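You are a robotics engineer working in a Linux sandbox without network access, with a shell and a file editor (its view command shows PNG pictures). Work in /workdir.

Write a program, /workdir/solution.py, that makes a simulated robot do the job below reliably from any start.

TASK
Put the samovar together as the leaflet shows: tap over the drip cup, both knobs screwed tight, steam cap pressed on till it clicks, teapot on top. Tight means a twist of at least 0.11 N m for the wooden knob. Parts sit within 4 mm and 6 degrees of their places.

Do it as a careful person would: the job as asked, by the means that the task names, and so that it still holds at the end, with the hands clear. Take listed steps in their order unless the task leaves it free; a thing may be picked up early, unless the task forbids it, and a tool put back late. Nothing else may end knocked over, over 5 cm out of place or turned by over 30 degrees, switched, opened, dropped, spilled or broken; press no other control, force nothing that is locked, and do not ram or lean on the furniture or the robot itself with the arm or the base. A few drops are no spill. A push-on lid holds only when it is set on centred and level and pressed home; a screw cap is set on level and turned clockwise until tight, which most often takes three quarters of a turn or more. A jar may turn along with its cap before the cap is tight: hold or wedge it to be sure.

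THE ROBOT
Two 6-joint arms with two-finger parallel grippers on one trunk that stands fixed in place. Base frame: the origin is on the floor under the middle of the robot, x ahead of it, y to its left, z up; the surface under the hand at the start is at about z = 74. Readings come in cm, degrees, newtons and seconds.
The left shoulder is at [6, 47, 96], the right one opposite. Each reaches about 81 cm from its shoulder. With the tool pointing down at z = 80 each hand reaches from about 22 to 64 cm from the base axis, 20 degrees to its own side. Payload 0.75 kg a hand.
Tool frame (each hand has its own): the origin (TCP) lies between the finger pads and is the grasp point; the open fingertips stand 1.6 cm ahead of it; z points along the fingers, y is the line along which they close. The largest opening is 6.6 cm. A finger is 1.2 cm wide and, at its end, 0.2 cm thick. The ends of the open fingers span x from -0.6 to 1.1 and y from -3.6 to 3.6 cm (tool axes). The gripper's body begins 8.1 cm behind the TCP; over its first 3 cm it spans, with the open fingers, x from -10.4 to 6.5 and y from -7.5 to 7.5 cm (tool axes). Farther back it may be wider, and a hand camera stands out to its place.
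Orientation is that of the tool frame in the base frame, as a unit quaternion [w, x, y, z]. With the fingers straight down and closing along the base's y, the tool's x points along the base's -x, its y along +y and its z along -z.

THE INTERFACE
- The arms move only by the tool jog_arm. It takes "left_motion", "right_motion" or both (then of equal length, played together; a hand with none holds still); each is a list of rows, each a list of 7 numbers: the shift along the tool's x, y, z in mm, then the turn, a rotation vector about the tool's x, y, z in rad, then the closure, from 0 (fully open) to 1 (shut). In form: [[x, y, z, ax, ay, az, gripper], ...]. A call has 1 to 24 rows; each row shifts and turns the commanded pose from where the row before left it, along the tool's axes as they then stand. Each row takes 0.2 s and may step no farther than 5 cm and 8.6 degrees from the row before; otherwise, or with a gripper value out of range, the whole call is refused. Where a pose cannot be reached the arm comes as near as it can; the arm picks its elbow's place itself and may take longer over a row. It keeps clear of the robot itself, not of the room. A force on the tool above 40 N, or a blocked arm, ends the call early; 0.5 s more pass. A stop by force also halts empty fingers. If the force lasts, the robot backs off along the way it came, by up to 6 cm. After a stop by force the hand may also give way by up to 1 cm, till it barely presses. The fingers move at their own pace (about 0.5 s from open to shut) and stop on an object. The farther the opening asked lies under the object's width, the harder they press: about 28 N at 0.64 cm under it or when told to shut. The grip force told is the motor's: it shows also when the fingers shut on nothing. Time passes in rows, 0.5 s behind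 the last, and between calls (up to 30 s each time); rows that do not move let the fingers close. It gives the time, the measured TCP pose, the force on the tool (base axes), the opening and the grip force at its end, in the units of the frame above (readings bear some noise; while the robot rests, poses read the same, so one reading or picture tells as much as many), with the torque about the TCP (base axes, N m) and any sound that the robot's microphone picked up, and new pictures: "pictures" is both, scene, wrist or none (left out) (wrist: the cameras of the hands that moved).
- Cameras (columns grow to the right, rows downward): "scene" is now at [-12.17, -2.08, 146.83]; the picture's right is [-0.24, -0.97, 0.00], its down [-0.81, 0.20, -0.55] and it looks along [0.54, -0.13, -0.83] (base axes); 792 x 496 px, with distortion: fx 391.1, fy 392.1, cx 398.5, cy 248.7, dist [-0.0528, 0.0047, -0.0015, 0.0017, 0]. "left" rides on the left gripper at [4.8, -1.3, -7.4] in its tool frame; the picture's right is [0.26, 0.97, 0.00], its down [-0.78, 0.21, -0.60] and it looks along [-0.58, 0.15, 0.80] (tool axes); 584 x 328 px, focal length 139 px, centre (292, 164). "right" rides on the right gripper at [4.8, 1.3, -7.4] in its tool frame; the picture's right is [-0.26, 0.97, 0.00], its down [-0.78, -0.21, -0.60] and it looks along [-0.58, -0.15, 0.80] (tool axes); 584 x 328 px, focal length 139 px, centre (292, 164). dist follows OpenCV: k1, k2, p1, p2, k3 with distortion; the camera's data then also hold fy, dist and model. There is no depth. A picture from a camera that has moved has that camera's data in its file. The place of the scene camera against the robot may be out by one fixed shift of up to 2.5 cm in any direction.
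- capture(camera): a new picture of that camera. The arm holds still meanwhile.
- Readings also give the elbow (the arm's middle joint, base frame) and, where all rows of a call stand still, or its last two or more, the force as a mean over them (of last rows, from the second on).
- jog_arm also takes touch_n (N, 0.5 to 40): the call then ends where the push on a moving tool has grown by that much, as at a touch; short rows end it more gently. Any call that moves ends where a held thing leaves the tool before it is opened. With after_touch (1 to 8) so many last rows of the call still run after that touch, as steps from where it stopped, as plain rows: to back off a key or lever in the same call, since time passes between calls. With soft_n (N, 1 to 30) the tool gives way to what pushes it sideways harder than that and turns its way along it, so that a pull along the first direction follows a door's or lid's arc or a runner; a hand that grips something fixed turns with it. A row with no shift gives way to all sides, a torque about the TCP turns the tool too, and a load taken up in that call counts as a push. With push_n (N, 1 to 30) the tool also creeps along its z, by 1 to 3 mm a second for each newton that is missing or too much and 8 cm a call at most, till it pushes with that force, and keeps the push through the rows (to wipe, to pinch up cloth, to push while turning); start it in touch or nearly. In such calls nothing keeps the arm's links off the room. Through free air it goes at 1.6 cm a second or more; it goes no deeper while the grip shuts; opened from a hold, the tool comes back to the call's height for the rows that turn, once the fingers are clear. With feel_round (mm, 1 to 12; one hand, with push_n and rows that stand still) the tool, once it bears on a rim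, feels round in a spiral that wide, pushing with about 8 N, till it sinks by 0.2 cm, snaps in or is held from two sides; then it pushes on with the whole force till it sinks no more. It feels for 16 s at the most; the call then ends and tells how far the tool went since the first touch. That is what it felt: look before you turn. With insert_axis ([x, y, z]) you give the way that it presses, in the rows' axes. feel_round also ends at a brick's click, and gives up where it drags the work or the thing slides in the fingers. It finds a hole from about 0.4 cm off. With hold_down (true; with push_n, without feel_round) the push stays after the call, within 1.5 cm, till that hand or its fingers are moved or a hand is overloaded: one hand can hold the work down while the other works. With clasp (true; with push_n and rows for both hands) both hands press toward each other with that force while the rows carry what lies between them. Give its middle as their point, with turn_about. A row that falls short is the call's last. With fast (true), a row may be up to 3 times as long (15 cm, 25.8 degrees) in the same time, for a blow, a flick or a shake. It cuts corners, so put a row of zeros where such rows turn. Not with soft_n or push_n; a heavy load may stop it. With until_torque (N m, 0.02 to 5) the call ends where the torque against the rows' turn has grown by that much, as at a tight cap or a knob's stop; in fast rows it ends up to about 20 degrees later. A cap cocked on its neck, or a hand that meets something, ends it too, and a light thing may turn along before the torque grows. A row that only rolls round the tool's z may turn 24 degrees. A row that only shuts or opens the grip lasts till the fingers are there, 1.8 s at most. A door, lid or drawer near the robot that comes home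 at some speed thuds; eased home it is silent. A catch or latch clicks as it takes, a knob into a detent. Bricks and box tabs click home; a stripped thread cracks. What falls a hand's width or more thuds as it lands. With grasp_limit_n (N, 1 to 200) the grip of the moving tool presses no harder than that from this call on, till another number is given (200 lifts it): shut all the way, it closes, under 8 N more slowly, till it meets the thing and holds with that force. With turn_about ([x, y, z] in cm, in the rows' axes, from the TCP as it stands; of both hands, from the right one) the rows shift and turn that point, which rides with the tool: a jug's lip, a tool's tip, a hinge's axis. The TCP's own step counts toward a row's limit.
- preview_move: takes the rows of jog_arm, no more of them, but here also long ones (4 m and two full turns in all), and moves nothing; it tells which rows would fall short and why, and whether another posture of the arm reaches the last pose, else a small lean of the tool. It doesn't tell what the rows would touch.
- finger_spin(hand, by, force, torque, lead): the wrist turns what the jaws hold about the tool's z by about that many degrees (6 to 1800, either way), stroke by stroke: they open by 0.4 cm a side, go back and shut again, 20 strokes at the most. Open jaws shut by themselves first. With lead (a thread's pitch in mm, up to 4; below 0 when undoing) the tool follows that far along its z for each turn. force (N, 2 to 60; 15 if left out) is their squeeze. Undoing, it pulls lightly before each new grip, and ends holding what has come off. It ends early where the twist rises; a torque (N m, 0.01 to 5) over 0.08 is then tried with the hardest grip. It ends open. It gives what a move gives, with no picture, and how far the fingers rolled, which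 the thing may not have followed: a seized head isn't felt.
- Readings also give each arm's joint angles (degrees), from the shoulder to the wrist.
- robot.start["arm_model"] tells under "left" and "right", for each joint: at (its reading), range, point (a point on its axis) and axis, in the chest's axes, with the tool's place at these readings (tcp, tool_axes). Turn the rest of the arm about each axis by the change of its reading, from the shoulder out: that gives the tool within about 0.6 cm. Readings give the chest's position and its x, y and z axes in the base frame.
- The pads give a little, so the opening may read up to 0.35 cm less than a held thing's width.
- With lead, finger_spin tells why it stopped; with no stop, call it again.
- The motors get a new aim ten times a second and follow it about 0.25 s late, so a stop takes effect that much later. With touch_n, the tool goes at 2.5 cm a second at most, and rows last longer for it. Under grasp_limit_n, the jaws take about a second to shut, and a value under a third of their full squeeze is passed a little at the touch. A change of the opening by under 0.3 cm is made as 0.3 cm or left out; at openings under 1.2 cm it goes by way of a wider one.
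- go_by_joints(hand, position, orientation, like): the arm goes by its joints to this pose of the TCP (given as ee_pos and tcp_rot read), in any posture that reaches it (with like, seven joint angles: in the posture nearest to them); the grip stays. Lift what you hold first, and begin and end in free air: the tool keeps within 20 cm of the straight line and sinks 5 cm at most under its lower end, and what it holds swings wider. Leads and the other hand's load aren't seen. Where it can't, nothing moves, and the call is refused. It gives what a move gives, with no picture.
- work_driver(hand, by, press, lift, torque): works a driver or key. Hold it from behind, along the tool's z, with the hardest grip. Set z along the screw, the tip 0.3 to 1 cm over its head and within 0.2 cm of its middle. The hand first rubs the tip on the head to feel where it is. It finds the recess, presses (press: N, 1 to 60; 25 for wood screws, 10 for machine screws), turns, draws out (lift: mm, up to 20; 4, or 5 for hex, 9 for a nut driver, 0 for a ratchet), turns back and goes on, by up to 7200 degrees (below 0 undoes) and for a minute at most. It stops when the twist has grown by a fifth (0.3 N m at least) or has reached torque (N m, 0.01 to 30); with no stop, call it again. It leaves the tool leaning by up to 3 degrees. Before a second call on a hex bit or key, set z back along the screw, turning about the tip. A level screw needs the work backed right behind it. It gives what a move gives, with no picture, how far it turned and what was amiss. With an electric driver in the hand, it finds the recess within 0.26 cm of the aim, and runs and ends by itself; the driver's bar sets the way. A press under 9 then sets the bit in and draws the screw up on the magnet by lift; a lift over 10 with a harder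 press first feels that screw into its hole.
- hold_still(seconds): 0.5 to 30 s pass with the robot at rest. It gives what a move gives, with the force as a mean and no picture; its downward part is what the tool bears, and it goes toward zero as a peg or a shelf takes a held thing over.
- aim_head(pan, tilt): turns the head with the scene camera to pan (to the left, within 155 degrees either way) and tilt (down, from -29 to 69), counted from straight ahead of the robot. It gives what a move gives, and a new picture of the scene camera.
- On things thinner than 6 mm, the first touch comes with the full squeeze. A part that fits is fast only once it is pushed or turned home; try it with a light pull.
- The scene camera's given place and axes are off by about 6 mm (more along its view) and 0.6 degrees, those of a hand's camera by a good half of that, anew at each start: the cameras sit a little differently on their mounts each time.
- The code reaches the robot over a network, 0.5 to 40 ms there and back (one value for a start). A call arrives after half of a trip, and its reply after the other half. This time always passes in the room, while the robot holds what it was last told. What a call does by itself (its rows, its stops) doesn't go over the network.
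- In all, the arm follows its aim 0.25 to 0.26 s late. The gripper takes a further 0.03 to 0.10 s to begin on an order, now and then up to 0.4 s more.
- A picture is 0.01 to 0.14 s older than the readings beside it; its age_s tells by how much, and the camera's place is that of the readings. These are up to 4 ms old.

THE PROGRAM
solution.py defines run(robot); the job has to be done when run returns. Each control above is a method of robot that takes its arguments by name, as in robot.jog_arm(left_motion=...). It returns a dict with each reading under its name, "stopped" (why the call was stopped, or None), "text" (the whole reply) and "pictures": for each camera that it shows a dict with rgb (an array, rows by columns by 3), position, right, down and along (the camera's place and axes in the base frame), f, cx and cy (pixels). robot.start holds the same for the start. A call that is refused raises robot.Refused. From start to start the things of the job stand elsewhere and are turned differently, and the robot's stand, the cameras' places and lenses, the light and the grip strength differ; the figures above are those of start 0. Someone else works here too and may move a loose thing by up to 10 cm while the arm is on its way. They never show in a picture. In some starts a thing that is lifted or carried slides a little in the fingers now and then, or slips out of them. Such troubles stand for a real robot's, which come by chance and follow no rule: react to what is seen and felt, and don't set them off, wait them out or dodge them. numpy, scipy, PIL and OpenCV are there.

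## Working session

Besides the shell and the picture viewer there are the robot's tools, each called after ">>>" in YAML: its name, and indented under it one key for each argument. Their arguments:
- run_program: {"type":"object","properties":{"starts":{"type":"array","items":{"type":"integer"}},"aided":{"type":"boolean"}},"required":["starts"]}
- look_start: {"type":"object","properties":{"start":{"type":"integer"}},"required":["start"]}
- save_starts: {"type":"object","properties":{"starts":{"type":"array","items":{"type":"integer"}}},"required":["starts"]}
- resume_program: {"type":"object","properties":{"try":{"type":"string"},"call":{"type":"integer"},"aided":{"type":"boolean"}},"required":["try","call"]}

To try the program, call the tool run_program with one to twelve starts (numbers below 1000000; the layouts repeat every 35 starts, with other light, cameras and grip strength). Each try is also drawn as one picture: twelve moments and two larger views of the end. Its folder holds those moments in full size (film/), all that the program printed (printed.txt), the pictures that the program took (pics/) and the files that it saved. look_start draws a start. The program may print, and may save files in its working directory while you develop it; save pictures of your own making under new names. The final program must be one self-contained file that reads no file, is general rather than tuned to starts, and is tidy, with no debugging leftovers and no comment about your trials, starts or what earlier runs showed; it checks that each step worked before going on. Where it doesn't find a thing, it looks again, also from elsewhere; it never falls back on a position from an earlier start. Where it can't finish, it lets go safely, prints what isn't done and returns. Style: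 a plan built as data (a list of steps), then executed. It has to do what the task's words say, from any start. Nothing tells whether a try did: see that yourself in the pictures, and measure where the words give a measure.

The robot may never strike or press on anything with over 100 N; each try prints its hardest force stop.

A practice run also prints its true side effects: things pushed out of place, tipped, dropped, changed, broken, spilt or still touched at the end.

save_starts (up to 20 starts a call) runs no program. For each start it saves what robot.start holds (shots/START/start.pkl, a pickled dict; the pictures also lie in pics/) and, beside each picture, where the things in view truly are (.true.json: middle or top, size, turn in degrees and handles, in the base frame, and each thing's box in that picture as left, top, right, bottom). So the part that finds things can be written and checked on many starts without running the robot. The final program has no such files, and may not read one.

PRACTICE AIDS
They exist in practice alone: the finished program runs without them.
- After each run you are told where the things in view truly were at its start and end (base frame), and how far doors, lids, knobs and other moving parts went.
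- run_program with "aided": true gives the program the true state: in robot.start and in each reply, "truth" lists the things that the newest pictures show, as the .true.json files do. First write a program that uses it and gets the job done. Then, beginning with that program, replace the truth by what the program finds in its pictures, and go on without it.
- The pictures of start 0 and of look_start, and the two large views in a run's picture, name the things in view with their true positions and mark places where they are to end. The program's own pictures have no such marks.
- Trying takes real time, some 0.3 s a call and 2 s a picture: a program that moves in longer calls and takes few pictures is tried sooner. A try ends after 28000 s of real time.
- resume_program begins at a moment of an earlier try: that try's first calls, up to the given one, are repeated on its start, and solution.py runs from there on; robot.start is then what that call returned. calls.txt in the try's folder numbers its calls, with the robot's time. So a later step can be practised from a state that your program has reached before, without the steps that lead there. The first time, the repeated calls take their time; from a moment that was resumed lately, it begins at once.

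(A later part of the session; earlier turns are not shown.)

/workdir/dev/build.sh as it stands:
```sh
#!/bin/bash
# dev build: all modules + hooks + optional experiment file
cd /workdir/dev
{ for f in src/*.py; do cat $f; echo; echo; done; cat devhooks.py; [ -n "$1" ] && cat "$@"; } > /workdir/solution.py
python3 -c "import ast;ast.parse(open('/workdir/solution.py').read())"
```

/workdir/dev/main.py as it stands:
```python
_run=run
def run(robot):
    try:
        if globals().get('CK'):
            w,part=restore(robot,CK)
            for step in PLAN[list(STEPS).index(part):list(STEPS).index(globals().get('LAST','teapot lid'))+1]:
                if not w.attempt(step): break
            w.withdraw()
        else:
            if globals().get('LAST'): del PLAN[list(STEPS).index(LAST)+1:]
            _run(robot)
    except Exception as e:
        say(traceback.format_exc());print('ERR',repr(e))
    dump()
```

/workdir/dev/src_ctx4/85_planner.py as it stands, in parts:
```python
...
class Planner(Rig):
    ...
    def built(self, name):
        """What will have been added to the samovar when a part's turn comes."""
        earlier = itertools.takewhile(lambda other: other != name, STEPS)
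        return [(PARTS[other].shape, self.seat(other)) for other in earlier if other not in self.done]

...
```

```bash
cd /workdir/dev && grep -E "LEG|dragged|TROUBLE|placed urn" ../runs/071_start358/say.txt | cut -c1-170 | head -20; echo > last.py; python3 final.py; wc -l ../solution.py; grep -n -i -E "truth|say\(|#dev|pickle|open\(" ../solution.py | head; cp ../solution.py final_v2.py
```

```text
[330] LEG first knob left cost 5.8 False [52. 42. 74.] -> [45. 54. 74.] yaw 104 lean 0 tilt 0
[355] LEG teapot left cost 27.2 False [57. 53. 74.] -> [48.  8. 74.] yaw 46 lean 0 tilt 10
[405]   dragged [ 0.71  0.43  0.    0.01 -0.04  0.4 ] TRUE z [74.0, 91.8] c [73.6, 46.9, 82.9] tilt 0 yaw -163.0 belief-err [-0.49  0.58 -0.  ]
[424]   dragged [ 0.61 -0.13 -0.   -0.01  0.    0.12] TRUE z [74.0, 91.8] c [69.2, 46.8, 82.9] tilt 0 yaw -163.0 belief-err [-0.46  0.54 -0.  ]
[443]   dragged [0.61 0.25 0.   0.03 0.   0.44] TRUE z [74.0, 91.8] c [64.8, 47.0, 82.9] tilt 0 yaw -162.0 belief-err [-0.5   0.56 -0.  ]
[463]   dragged [ 0.43  0.29 -0.    0.   -0.01  0.34] TRUE z [74.0, 91.8] c [60.3, 47.3, 82.9] tilt 0 yaw -162.0 belief-err [-0.55  0.54 -0.  ]
[463] LEG urn left cost 1.8 True [61. 44. 74.] -> [45. 22. 79.] yaw 121 lean 0 tilt 30
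[502]   placed urn [-0.11  0.12  0.09 -0.31  0.17 -0.71] TRUE z [79.4, 97.2] c [48.5, 23.7, 88.3] tilt 0 yaw 120.0 belief-err [-0.24  0.35  0.09]
[502] LEG tap key left cost 1.9 True [49. 50. 74.] -> [56. 28. 84.] yaw -60 lean 0 tilt 0
2674 lines; longest 144
unused globals set()
unread attrs set()
leftovers ['open(', 'open(', 'open(', 'open(']
2674 ../solution.py
1800:    def reopen(self, name):
2573:            self.reopen(rider)
2609:        self.reopen(name)
2626:            self.reopen('foot')
```

>>> run_program:
  starts: [400,401,402,403,404,405,406,407,408,409]

```text
start 400: the program ran to its end; ended at 1533 s after 987 calls; force stops 0; side effects: none; picture: runs/072_start400/film.png
truly, at the start (base frame, cm): samovar foot middle [57.4, -6.5, 77.1], turned 96.0 degrees; ash pan middle [33.2, -36.0, 75.0], turned -160.0 degrees; iron grate middle [34.9, -25.1, 75.4], turned 172.0 degrees; samovar urn middle [45.3, 15.5, 82.9], turned -90.0 degrees; ring lid middle [50.0, -29.0, 75.7], turned -90.0 degrees; samovar crown middle [52.8, -56.3, 76.2], turned 34.0 degrees; small teapot middle [37.0, -45.5, 77.9], turned 0.0 degrees; small teapot lid middle [39.4, -57.6, 75.6], turned 171.0 degrees; tap key middle [36.0, 35.9, 77.1], turned 127.0 degrees; wooden knob middle [34.7, -14.1, 75.2], turned 162.0 degrees; wooden knob middle [29.3, 8.7, 75.2], turned 24.0 degrees; steam cap middle [39.3, -7.9, 75.0], turned -31.0 degrees; key block middle [30.0, 26.0, 75.1], turned -90.0 degrees
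truly, at the end (base frame, cm): samovar foot middle [35.9, 2.9, 77.1], turned 98.0 degrees; samovar urn middle [33.7, 2.4, 88.3], turned 98.0 degrees; ring lid middle [30.1, 1.9, 93.5], turned 96.0 degrees; samovar crown middle [30.1, 1.8, 97.4], turned 175.0 degrees; small teapot middle [30.1, 2.0, 102.3], turned 98.0 degrees; small teapot lid middle [30.2, 1.9, 107.2], turned 110.0 degrees; tap key middle [42.1, 3.6, 86.7], turned -83.0 degrees; wooden knob middle [30.8, -4.2, 94.6], turned -175.0 degrees; wooden knob middle [29.5, 8.1, 94.6], turned 86.0 degrees; steam cap middle [35.9, 2.6, 93.9], turned 99.0 degrees; key block middle [30.0, 26.0, 75.1], turned -90.0 degrees
foot: the foot has moved
steam cap: the steam cap does not click
steam cap: the right arm was stopped: out of reach
The samovar is put together.

start 401: the program ran to its end; ended at 1362 s after 900 calls; force stops 0; side effects: none; picture: runs/072_start401/film.png
truly, at the start (base frame, cm): samovar foot middle [44.7, 4.9, 77.1], turned -91.0 degrees; ash pan middle [29.8, -11.9, 75.0], turned 64.0 degrees; iron grate middle [33.0, -23.6, 75.4], turned -79.0 degrees; samovar urn middle [54.6, 34.2, 82.9], turned -122.0 degrees; ring lid middle [51.1, -11.7, 75.7], turned -96.0 degrees; samovar crown middle [58.1, -36.7, 76.2], turned 130.0 degrees; small teapot middle [37.4, -41.2, 77.9], turned -22.0 degrees; small teapot lid middle [45.4, -26.5, 75.6], turned -139.0 degrees; tap key middle [31.8, 18.4, 77.1], turned 83.0 degrees; wooden knob middle [27.0, 12.8, 75.2], turned 16.0 degrees; wooden knob middle [25.3, -3.3, 75.2], turned -80.0 degrees; steam cap middle [38.3, -11.0, 75.0], turned -104.0 degrees; key block middle [30.0, 41.0, 75.1], turned -90.0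 degrees
truly, at the end (base frame, cm): samovar foot middle [30.8, 3.7, 77.1], turned -91.0 degrees; samovar urn middle [33.0, 3.6, 88.3], turned -92.0 degrees; ring lid middle [36.6, 3.4, 93.5], turned -92.0 degrees; samovar crown middle [36.7, 3.4, 97.4], turned -129.0 degrees; small teapot middle [36.9, 3.5, 102.3], turned -92.0 degrees; small teapot lid middle [36.9, 3.4, 107.2], turned 143.0 degrees; tap key middle [24.5, 3.8, 86.7], turned 88.0 degrees; wooden knob middle [36.8, 9.6, 94.6], turned -132.0 degrees; wooden knob middle [36.4, -2.8, 94.6], turned 83.0 degrees; steam cap middle [30.8, 3.6, 93.9], turned 133.0 degrees; key block middle [30.0, 41.0, 75.1], turned -90.0 degrees
foot: the first knob does not show where it was
first knob: the right arm was stopped: stopped in row 1 (right hand): the held thing left the tool; the commanded pose is now the measured one
The samovar is put together.

start 402: the program ran to its end; ended at 1310 s after 877 calls; force stops 0; side effects: none; picture: runs/072_start402/film.png
truly, at the start (base frame, cm): samovar foot middle [48.9, 4.4, 77.1], turned -82.0 degrees; ash pan middle [40.9, -8.9, 75.0], turned -88.0 degrees; iron grate middle [32.6, -17.2, 75.4], turned 85.0 degrees; samovar urn middle [55.2, 35.1, 82.9], turned 87.0 degrees; ring lid middle [56.2, -17.5, 75.7], turned 118.0 degrees; samovar crown middle [53.5, -43.1, 76.2], turned -68.0 degrees; small teapot middle [37.5, -47.6, 77.9], turned -104.0 degrees; small teapot lid middle [36.8, -27.7, 75.6], turned 87.0 degrees; tap key middle [39.7, 33.3, 77.1], turned 73.0 degrees; wooden knob middle [31.7, 8.7, 75.2], turned -126.0 degrees; wooden knob middle [29.2, -9.4, 75.2], turned -120.0 degrees; steam cap middle [51.0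, -32.5, 75.0], turned 111.0 degrees; key block middle [35.0, 36.0, 75.1], turned -90.0 degrees
truly, at the end (base frame, cm): samovar foot middle [30.9, 0.5, 77.1], turned -83.0 degrees; samovar urn middle [33.0, 0.8, 88.3], turned -86.0 degrees; ring lid middle [36.8, 1.0, 93.5], turned -85.0 degrees; samovar crown middle [36.7, 1.0, 97.4], turned 38.0 degrees; small teapot middle [36.9, 1.1, 102.3], turned -85.0 degrees; small teapot lid middle [36.8, 1.1, 107.2], turned -5.0 degrees; tap key middle [24.6, 0.2, 86.7], turned 95.0 degrees; wooden knob middle [36.3, 7.2, 94.6], turned 144.0 degrees; wooden knob middle [37.4, -5.2, 94.6], turned -121.0 degrees; steam cap middle [31.1, 0.5, 93.9], turned 158.0 degrees; key block middle [35.0, 36.0, 75.1], turned -90.0 degrees
teapot lid: the right arm was stopped: stopped in row 7 (right hand): the held thing left the tool; the commanded pose is now the measured one
The samovar is put together.

start 403: the program ran to its end; ended at 1403 s after 938 calls; force stops 0; side effects: none; picture: runs/072_start403/film.png
truly, at the start (base frame, cm): samovar foot middle [43.6, -3.2, 77.1], turned -86.0 degrees; ash pan middle [37.1, -16.1, 75.0], turned -86.0 degrees; iron grate middle [33.7, -25.3, 75.4], turned -96.0 degrees; samovar urn middle [58.6, 23.1, 82.9], turned -76.0 degrees; ring lid middle [52.9, -23.7, 75.7], turned 58.0 degrees; samovar crown middle [57.1, -49.2, 76.2], turned 19.0 degrees; small teapot middle [36.5, -45.6, 77.9], turned -137.0 degrees; small teapot lid middle [24.7, -26.3, 75.6], turned 157.0 degrees; tap key middle [21.6, 12.3, 77.1], turned -61.0 degrees; wooden knob middle [38.7, 33.4, 75.2], turned 100.0 degrees; wooden knob middle [27.3, -14.7, 75.2], turned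 94.0 degrees; steam cap middle [31.6, -32.9, 75.0], turned -116.0 degrees; key block middle [30.0, 31.0, 75.1], turned -90.0 degrees
truly, at the end (base frame, cm): samovar foot middle [31.9, 0.0, 77.1], turned -87.0 degrees; ash pan middle [37.9, 0.2, 77.2], turned 142.0 degrees; iron grate middle [37.8, 0.2, 79.8], turned 45.0 degrees; samovar urn middle [34.0, 0.1, 88.3], turned -87.0 degrees; ring lid middle [37.7, 0.1, 93.5], turned -85.0 degrees; samovar crown middle [37.7, 0.3, 97.4], turned 98.0 degrees; small teapot middle [37.6, 0.4, 102.3], turned -87.0 degrees; small teapot lid middle [37.5, 0.4, 107.2], turned 84.0 degrees; tap key middle [25.5, -0.3, 86.7], turned -87.0 degrees; wooden knob middle [37.2, 6.3, 94.6], turned -110.0 degrees; wooden knob middle [38.2, -6.0, 94.6], turned -55.0 degrees; steam cap middle [31.9, -0.3, 93.9], turned 38.0 degrees; key block middle [30.0, 31.0, 75.1], turned -90.0 degrees
The samovar is put together.

start 404: the program ran to its end; ended at 1429 s after 913 calls; force stops 0; side effects: none; picture: runs/072_start404/film.png
truly, at the start (base frame, cm): samovar foot middle [53.3, 12.2, 77.1], turned -85.0 degrees; ash pan middle [35.5, 3.3, 75.0], turned -70.0 degrees; iron grate middle [39.7, -7.3, 75.4], turned -92.0 degrees; samovar urn middle [57.6, 38.2, 82.9], turned 158.0 degrees; ring lid middle [57.5, -9.1, 75.7], turned -180.0 degrees; samovar crown middle [61.5, -27.6, 76.2], turned 67.0 degrees; small teapot middle [44.5, -28.2, 77.9], turned -46.0 degrees; small teapot lid middle [30.3, -26.4, 75.6], turned -104.0 degrees; tap key middle [35.1, 30.1, 77.1], turned 48.0 degrees; wooden knob middle [32.1, -15.4, 75.2], turned 168.0 degrees; wooden knob middle [38.3, 37.3, 75.2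], turned -75.0 degrees; steam cap middle [45.2, -15.0, 75.0], turned -37.0 degrees; key block middle [35.0, 46.0, 75.1], turned -90.0 degrees
truly, at the end (base frame, cm): samovar foot middle [31.3, 10.3, 77.1], turned -126.0 degrees; samovar urn middle [33.0, 9.1, 88.3], turned -127.0 degrees; ring lid middle [36.0, 6.8, 93.5], turned -128.0 degrees; samovar crown middle [36.0, 6.8, 97.4], turned 73.0 degrees; small teapot middle [35.9, 7.0, 102.3], turned -127.0 degrees; small teapot lid middle [36.0, 6.9, 107.2], turned 69.0 degrees; tap key middle [26.1, 14.2, 86.7], turned 53.0 degrees; wooden knob middle [39.8, 11.6, 94.6], turned 178.0 degrees; wooden knob middle [32.2, 1.9, 94.6], turned 29.0 degrees; steam cap middle [31.4, 10.4, 93.9], turned -1.0 degrees; key block middle [35.0, 46.0, 75.1], turned -90.0 degrees
foot: not in sight: foot
The samovar is put together.

start 405: the program ran to its end; ended at 1546 s after 1036 calls; force stops 0; side effects: none; picture: runs/072_start405/film.png
truly, at the start (base frame, cm): samovar foot middle [54.3, -2.2, 77.1], turned -93.0 degrees; ash pan middle [35.9, -23.6, 75.0], turned -116.0 degrees; iron grate middle [45.4, -22.6, 75.4], turned -76.0 degrees; samovar urn middle [65.9, 24.4, 82.9], turned -180.0 degrees; ring lid middle [59.7, -21.7, 75.7], turned -93.0 degrees; samovar crown middle [58.5, -48.7, 76.2], turned 92.0 degrees; small teapot middle [45.8, -42.1, 77.9], turned 105.0 degrees; small teapot lid middle [36.0, -9.0, 75.6], turned -177.0 degrees; tap key middle [54.4, 44.3, 77.1], turned -131.0 degrees; wooden knob middle [41.1, -15.2, 75.2], turned -10.0 degrees; wooden knob middle [35.7, 13.8, 75.2], turned 40.0 degrees; steam cap middle [41.6, 12.5, 75.0], turned -104.0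 degrees; key block middle [40.0, 36.0, 75.1], turned -90.0 degrees
truly, at the end (base frame, cm): samovar foot middle [32.5, 2.6, 77.1], turned -93.0 degrees; samovar urn middle [34.7, 2.6, 88.3], turned -94.0 degrees; ring lid middle [38.3, 2.4, 93.5], turned -94.0 degrees; samovar crown middle [38.3, 2.4, 97.4], turned -154.0 degrees; small teapot middle [38.3, 2.4, 102.3], turned -94.0 degrees; small teapot lid middle [38.4, 2.3, 107.2], turned 89.0 degrees; tap key middle [26.1, 3.3, 86.7], turned -94.0 degrees; wooden knob middle [37.8, -3.8, 94.6], turned -4.0 degrees; wooden knob middle [38.7, 8.6, 94.6], turned -90.0 degrees; steam cap middle [32.5, 2.8, 93.9], turned -170.0 degrees; key block middle [40.0, 36.0, 75.1], turned -90.0 degrees
urn: the second knob has moved
The samovar is put together.

start 406: the program ran to its end; ended at 1370 s after 889 calls; force stops 0; side effects: none; picture: runs/072_start406/film.png
truly, at the start (base frame, cm): samovar foot middle [43.0, 12.7, 77.1], turned -98.0 degrees; ash pan middle [63.5, 15.7, 75.0], turned 35.0 degrees; iron grate middle [34.5, -8.6, 75.4], turned 110.0 degrees; samovar urn middle [54.1, 38.2, 82.9], turned 3.0 degrees; ring lid middle [51.6, -7.1, 75.7], turned -95.0 degrees; samovar crown middle [57.4, -33.1, 76.2], turned -118.0 degrees; small teapot middle [38.2, -33.0, 77.9], turned -172.0 degrees; small teapot lid middle [34.5, -22.1, 75.6], turned -91.0 degrees; tap key middle [30.4, 36.4, 77.1], turned 35.0 degrees; wooden knob middle [36.3, 29.6, 75.2], turned -80.0 degrees; wooden knob middle [25.1, 11.3, 75.2], turned -34.0 degrees; steam cap middle [24.6, -12.3, 75.0], turned -161.0 degrees; key block middle [30.0, 46.0, 75.1], turned -90.0 degrees
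truly, at the end (base frame, cm): samovar foot middle [29.2, 9.7, 77.1], turned -144.0 degrees; samovar urn middle [30.4, 7.9, 88.3], turned -144.0 degrees; ring lid middle [32.5, 5.0, 93.5], turned -144.0 degrees; samovar crown middle [32.6, 4.9, 97.4], turned -6.0 degrees; small teapot middle [32.6, 4.9, 102.3], turned -144.0 degrees; small teapot lid middle [32.6, 5.0, 107.2], turned 36.0 degrees; tap key middle [25.4, 14.7, 86.7], turned 37.0 degrees; wooden knob middle [37.6, 8.7, 94.6], turned -8.0 degrees; wooden knob middle [27.5, 1.4, 94.6], turned 161.0 degrees; steam cap middle [29.1, 9.7, 93.9], turned 72.0 degrees; key block middle [30.0, 46.0, 75.1], turned -90.0 degrees
grate: the grate does not show where it was
second knob: the left arm was stopped: stopped in row 1 (left hand): the held thing left the tool; the commanded pose is now the measured one
second knob: the second knob has moved
The samovar is put together.

start 407: the program ran to its end; ended at 1291 s after 855 calls; force stops 0; side effects: none; picture: runs/072_start407/film.png
truly, at the start (base frame, cm): samovar foot middle [46.4, 0.0, 77.1], turned -76.0 degrees; ash pan middle [27.7, -7.2, 75.0], turned 31.0 degrees; iron grate middle [24.7, -21.7, 75.4], turned -60.0 degrees; samovar urn middle [59.9, 23.8, 82.9], turned 2.0 degrees; ring lid middle [53.0, -23.0, 75.7], turned -122.0 degrees; samovar crown middle [57.2, -45.4, 76.2], turned -150.0 degrees; small teapot middle [40.6, -44.6, 77.9], turned 78.0 degrees; small teapot lid middle [27.2, -33.1, 75.6], turned -16.0 degrees; tap key middle [31.8, 23.7, 77.1], turned -5.0 degrees; wooden knob middle [36.2, 16.2, 75.2], turned -140.0 degrees; wooden knob middle [29.7, 8.4, 75.2], turned -115.0 degrees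; steam cap middle [38.7, -15.4, 75.0], turned 42.0 degrees; key block middle [30.0, 36.0, 75.1], turned -90.0 degrees
truly, at the end (base frame, cm): samovar foot middle [32.4, -0.3, 77.1], turned -91.0 degrees; samovar urn middle [34.6, -0.4, 88.3], turned -91.0 degrees; ring lid middle [38.4, -0.5, 93.5], turned -91.0 degrees; samovar crown middle [38.2, -0.5, 97.4], turned -81.0 degrees; small teapot middle [38.4, -0.5, 102.3], turned -90.0 degrees; small teapot lid middle [38.3, -0.5, 107.2], turned 164.0 degrees; tap key middle [26.1, -0.4, 86.7], turned -92.0 degrees; wooden knob middle [38.5, 5.7, 94.6], turned -113.0 degrees; wooden knob middle [38.3, -6.7, 94.6], turned -75.0 degrees; steam cap middle [32.6, -0.4, 93.9], turned -46.0 degrees; key block middle [30.0, 36.0, 75.1], turned -90.0 degrees
The samovar is put together.

start 408: the program ran to its end; ended at 1499 s after 976 calls; force stops 0; side effects: none; picture: runs/072_start408/film.png
truly, at the start (base frame, cm): samovar foot middle [48.8, -9.8, 77.1], turned -91.0 degrees; ash pan middle [29.9, -33.5, 75.0], turned -94.0 degrees; iron grate middle [39.0, -25.9, 75.4], turned 151.0 degrees; samovar urn middle [58.8, 21.0, 82.9], turned 110.0 degrees; ring lid middle [56.3, -33.7, 75.7], turned -95.0 degrees; samovar crown middle [62.3, -50.7, 76.2], turned -50.0 degrees; small teapot middle [37.0, -49.5, 77.9], turned -179.0 degrees; small teapot lid middle [39.7, -36.0, 75.6], turned -12.0 degrees; tap key middle [37.4, 38.6, 77.1], turned 146.0 degrees; wooden knob middle [33.7, 18.4, 75.2], turned 160.0 degrees; wooden knob middle [39.3, 11.0, 75.2], turned 5.0 degrees; steam cap middle [34.5, 3.7, 75.0], turned -47.0 degrees; key block middle [35.0, 26.0, 75.1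], turned -90.0 degrees
truly, at the end (base frame, cm): samovar foot middle [31.1, 0.5, 77.1], turned -92.0 degrees; samovar urn middle [33.2, 0.6, 88.3], turned -94.0 degrees; ring lid middle [36.8, 0.3, 93.5], turned -93.0 degrees; samovar crown middle [36.8, 0.3, 97.4], turned 7.0 degrees; small teapot middle [36.8, 0.2, 102.3], turned -94.0 degrees; small teapot lid middle [36.8, 0.2, 107.2], turned -124.0 degrees; tap key middle [24.8, 1.1, 86.7], turned 87.0 degrees; wooden knob middle [37.1, 6.5, 94.6], turned 45.0 degrees; wooden knob middle [36.5, -5.9, 94.6], turned 36.0 degrees; steam cap middle [31.0, 0.6, 93.9], turned -81.0 degrees; key block middle [35.0, 26.0, 75.1], turned -90.0 degrees
The samovar is put together.

start 409: the program ran to its end; ended at 1381 s after 873 calls; force stops 0; side effects: none; picture: runs/072_start409/film.png
truly, at the start (base frame, cm): samovar foot middle [60.3, 19.0, 77.1], turned 63.0 degrees; ash pan middle [30.5, 26.0, 75.0], turned -165.0 degrees; iron grate middle [22.5, -11.5, 75.4], turned -88.0 degrees; samovar urn middle [56.7, 46.4, 82.9], turned 168.0 degrees; ring lid middle [47.1, -14.2, 75.7], turned 178.0 degrees; samovar crown middle [50.4, -35.6, 76.2], turned -145.0 degrees; small teapot middle [34.4, -36.2, 77.9], turned -70.0 degrees; small teapot lid middle [30.7, -12.3, 75.6], turned -8.0 degrees; tap key middle [27.0, 35.0, 77.1], turned 16.0 degrees; wooden knob middle [37.5, 15.2, 75.2], turned 84.0 degrees; wooden knob middle [21.7, 53.8, 75.2], turned 175.0 degrees; steam cap middle [33.2, 3.1, 75.0], turned -158.0 degrees; key block middle [25.0, 46.0, 75.1], turned -90.0 degrees; leaflet middle [73.1, -17.6, 87.3], turned -96.0 degrees
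truly, at the end (base frame, cm): samovar foot middle [33.6, 1.8, 77.1], turned 64.0 degrees; samovar urn middle [31.7, 2.8, 88.3], turned 64.0 degrees; ring lid middle [28.3, 4.5, 93.5], turned 64.0 degrees; samovar crown middle [28.3, 4.4, 97.4], turned -173.0 degrees; small teapot middle [28.2, 4.4, 102.3], turned 64.0 degrees; small teapot lid middle [28.2, 4.3, 107.2], turned -126.0 degrees; tap key middle [39.3, -0.9, 86.7], turned 64.0 degrees; wooden knob middle [25.6, -1.1, 94.6], turned 40.0 degrees; wooden knob middle [30.9, 10.1, 94.6], turned -129.0 degrees; steam cap middle [33.5, 2.0, 93.9], turned -123.0 degrees; key block middle [25.0, 46.0, 75.1], turned -90.0 degrees
The samovar is put together.
```

```bash
cd /workdir/dev && head -2 e058.txt; cat ends.py; cat > e072.txt <<'E'
400: 35.9 2.9 98|33.7 2.4 98|30.1 1.9 96|30.1 1.8|30.1 2.0 98|30.2 1.9|42.1 3.6 -83|30.8 -4.2|29.5 8.1|35.9 2.6
401: 30.8 3.7 -91|33.0 3.6 -92|36.6 3.4 -92|36.7 3.4|36.9 3.5 -92|36.9 3.4|24.5 3.8 88|36.8 9.6|36.4 -2.8|30.8 3.6
402: 30.9 0.5 -83|33.0 0.8 -86|36.8 1.0 -85|36.7 1.0|36.9 1.1 -85|36.8 1.1|24.6 0.2 95|36.3 7.2|37.4 -5.2|31.1 0.5
403: 31.9 0.0 -87|34.0 0.1 -87|37.7 0.1 -85|37.7 0.3|37.6 0.4 -87|37.5 0.4|25.5 -0.3 -87|37.2 6.3|38.2 -6.0|31.9 -0.3
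404: 31.3 10.3 -126|33.0 9.1 -127|36.0 6.8 -128|36.0 6.8|35.9 7.0 -127|36.0 6.9|26.1 14.2 53|39.8 11.6|32.2 1.9|31.4 10.4
405: 32.5 2.6 -93|34.7 2.6 -94|38.3 2.4 -94|38.3 2.4|38.3 2.4 -94|38.4 2.3|26.1 3.3 -94|37.8 -3.8|38.7 8.6|32.5 2.8
406: 29.2 9.7 -144|30.4 7.9 -144|32.5 5.0 -144|32.6 4.9|32.6 4.9 -144|32.6 5.0|25.4 14.7 37|37.6 8.7|27.5 1.4|29.1 9.7
407: 32.4 -0.3 -91|34.6 -0.4 -91|38.4 -0.5 -91|38.2 -0.5|38.4 -0.5 -90|38.3 -0.5|26.1 -0.4 -92|38.5 5.7|38.3 -6.7|32.6 -0.4
408: 31.1 0.5 -92|33.2 0.6 -94|36.8 0.3 -93|36.8 0.3|36.8 0.2 -94|36.8 0.2|24.8 1.1 87|37.1 6.5|36.5 -5.9|31.0 0.6
409: 33.6 1.8 64|31.7 2.8 64|28.3 4.5 64|28.3 4.4|28.2 4.4 64|28.2 4.3|39.3 -0.9 64|25.6 -1.1|30.9 10.1|33.5 2.0
E
python3 ends.py e072.txt; ls ../runs/072_start400; grep -n -i -E "click|stopped" ../runs/072_start400/calls.txt | head
```

```text
257: 31.9 5.5 -106|34 4.8 -106|37.8 3.9 -106|37.6 3.8|37.6 3.8 -106|37.7 3.8|25.9 7.1 -105|36.1 -2.1|39.5 9.8|32.2 5.4
258: 33 4.6 -109|35 4 -109|38.3 2.8 -108|38.4 2.8|38.5 2.7 -109|38.4 2.7|27 6.7 -110|40.3 8.7|36.4 -3|32.8 4.7
# ends.py FILE: lines "start  foot x y yaw | urn | lid | crown x y | teapot x y yaw | teapot lid x y | key x y yaw | knob x y | knob x y | cap x y"
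import sys,numpy as np
def R(a): a=np.radians(a);return np.array([[np.cos(a),-np.sin(a)],[np.sin(a),np.cos(a)]])
w=lambda d,p=360:(d+p/2)%p-p/2
n=np.linalg.norm
for l in open(sys.argv[1]):
    s,r=l.split(':');f,u,li,c,t,tl,k,k1,k2,cap=[np.array(x.split(),float) for x in r.split('|')]
    F=f[:2]+R(f[2])@[0,5.9];U=u[:2]+R(u[2])@[0,3.72];L=li[:2]
    kn=max(min(n(x-L-R(li[2])@[sg*6.2,0]) for sg in (1,-1)) for x in (k1,k2))
    print(s,f'urn {n(U-F):.2f} {w(u[2]-f[2]):.0f} | lid {n(L-U):.2f} {w(li[2]-u[2]):.0f} | key {n(k[:2]-U-R(u[2])@[0,-12.25]):.2f} {w(k[2]-u[2],180):.0f} | knobs {kn:.2f} cap {n(cap-L-R(li[2])@[0,-5.8]):.2f} | crown {n(c-L):.2f} | pot {n(t[:2]-c):.2f} {w(t[2]-u[2]):.0f} | potlid {n(tl-t[:2]):.2f}')
400 urn 0.20 0 | lid 0.09 -2 | key 0.05 -1 | knobs 0.08 cap 0.10 | crown 0.10 | pot 0.20 0 | potlid 0.14
401 urn 0.13 -1 | lid 0.14 0 | key 0.10 0 | knobs 0.02 cap 0.00 | crown 0.10 | pot 0.22 0 | potlid 0.10
402 urn 0.17 -3 | lid 0.11 1 | key 0.11 1 | knobs 0.06 cap 0.08 | crown 0.10 | pot 0.22 1 | potlid 0.10
403 urn 0.08 0 | lid 0.20 2 | key 0.05 0 | knobs 0.09 cap 0.11 | crown 0.20 | pot 0.14 0 | potlid 0.10
404 urn 0.11 -1 | lid 0.07 -1 | key 0.09 0 | knobs 0.09 cap 0.04 | crown 0.00 | pot 0.22 0 | potlid 0.14
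405 urn 0.05 -1 | lid 0.13 0 | key 0.14 0 | knobs 0.07 cap 0.01 | crown 0.00 | pot 0.00 0 | potlid 0.14
406 urn 0.09 0 | lid 0.14 0 | key 0.10 1 | knobs 0.10 cap 0.01 | crown 0.14 | pot 0.00 0 | potlid 0.10
407 urn 0.07 0 | lid 0.09 0 | key 0.15 -1 | knobs 0.01 cap 0.00 | crown 0.20 | pot 0.20 1 | potlid 0.10
408 urn 0.10 -2 | lid 0.12 1 | key 0.14 1 | knobs 0.03 cap 0.01 | crown 0.00 | pot 0.10 0 | potlid 0.00
409 urn 0.07 0 | lid 0.09 0 | key 0.08 0 | knobs 0.12 cap 0.04 | crown 0.10 | pot 0.10 0 | potlid 0.10
calls.txt
film
film.png
pics
printed.txt
solution.py
```

View /workdir/runs/072_start400/film.png

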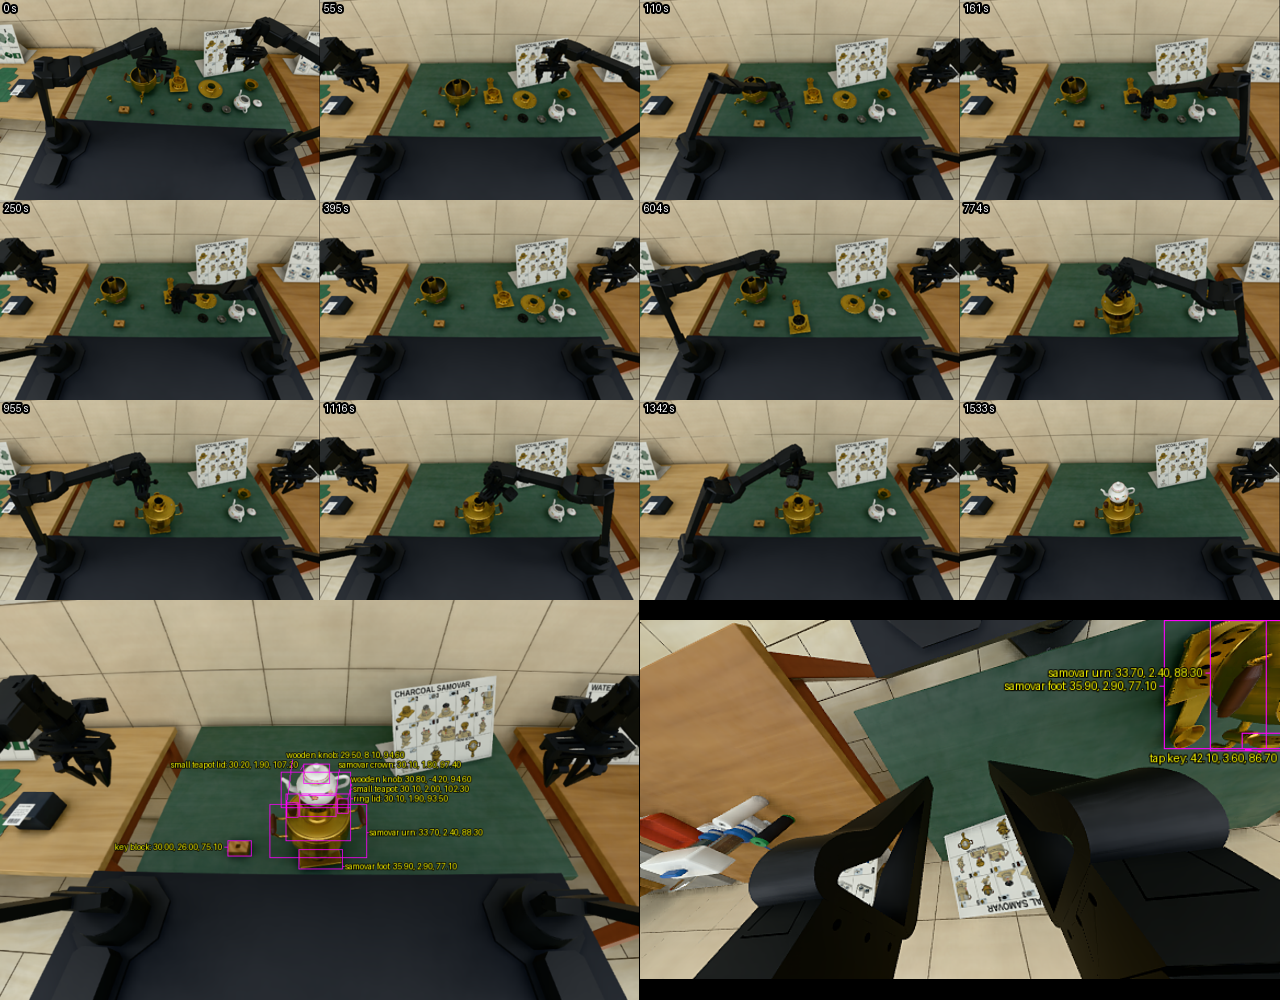

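```bash
cd /workdir/dev && cmp ../solution.py final_v2.py && cp -r src src_v2 && echo > last.py && ./build.sh main.py last.py && echo built
```

```text
built
```

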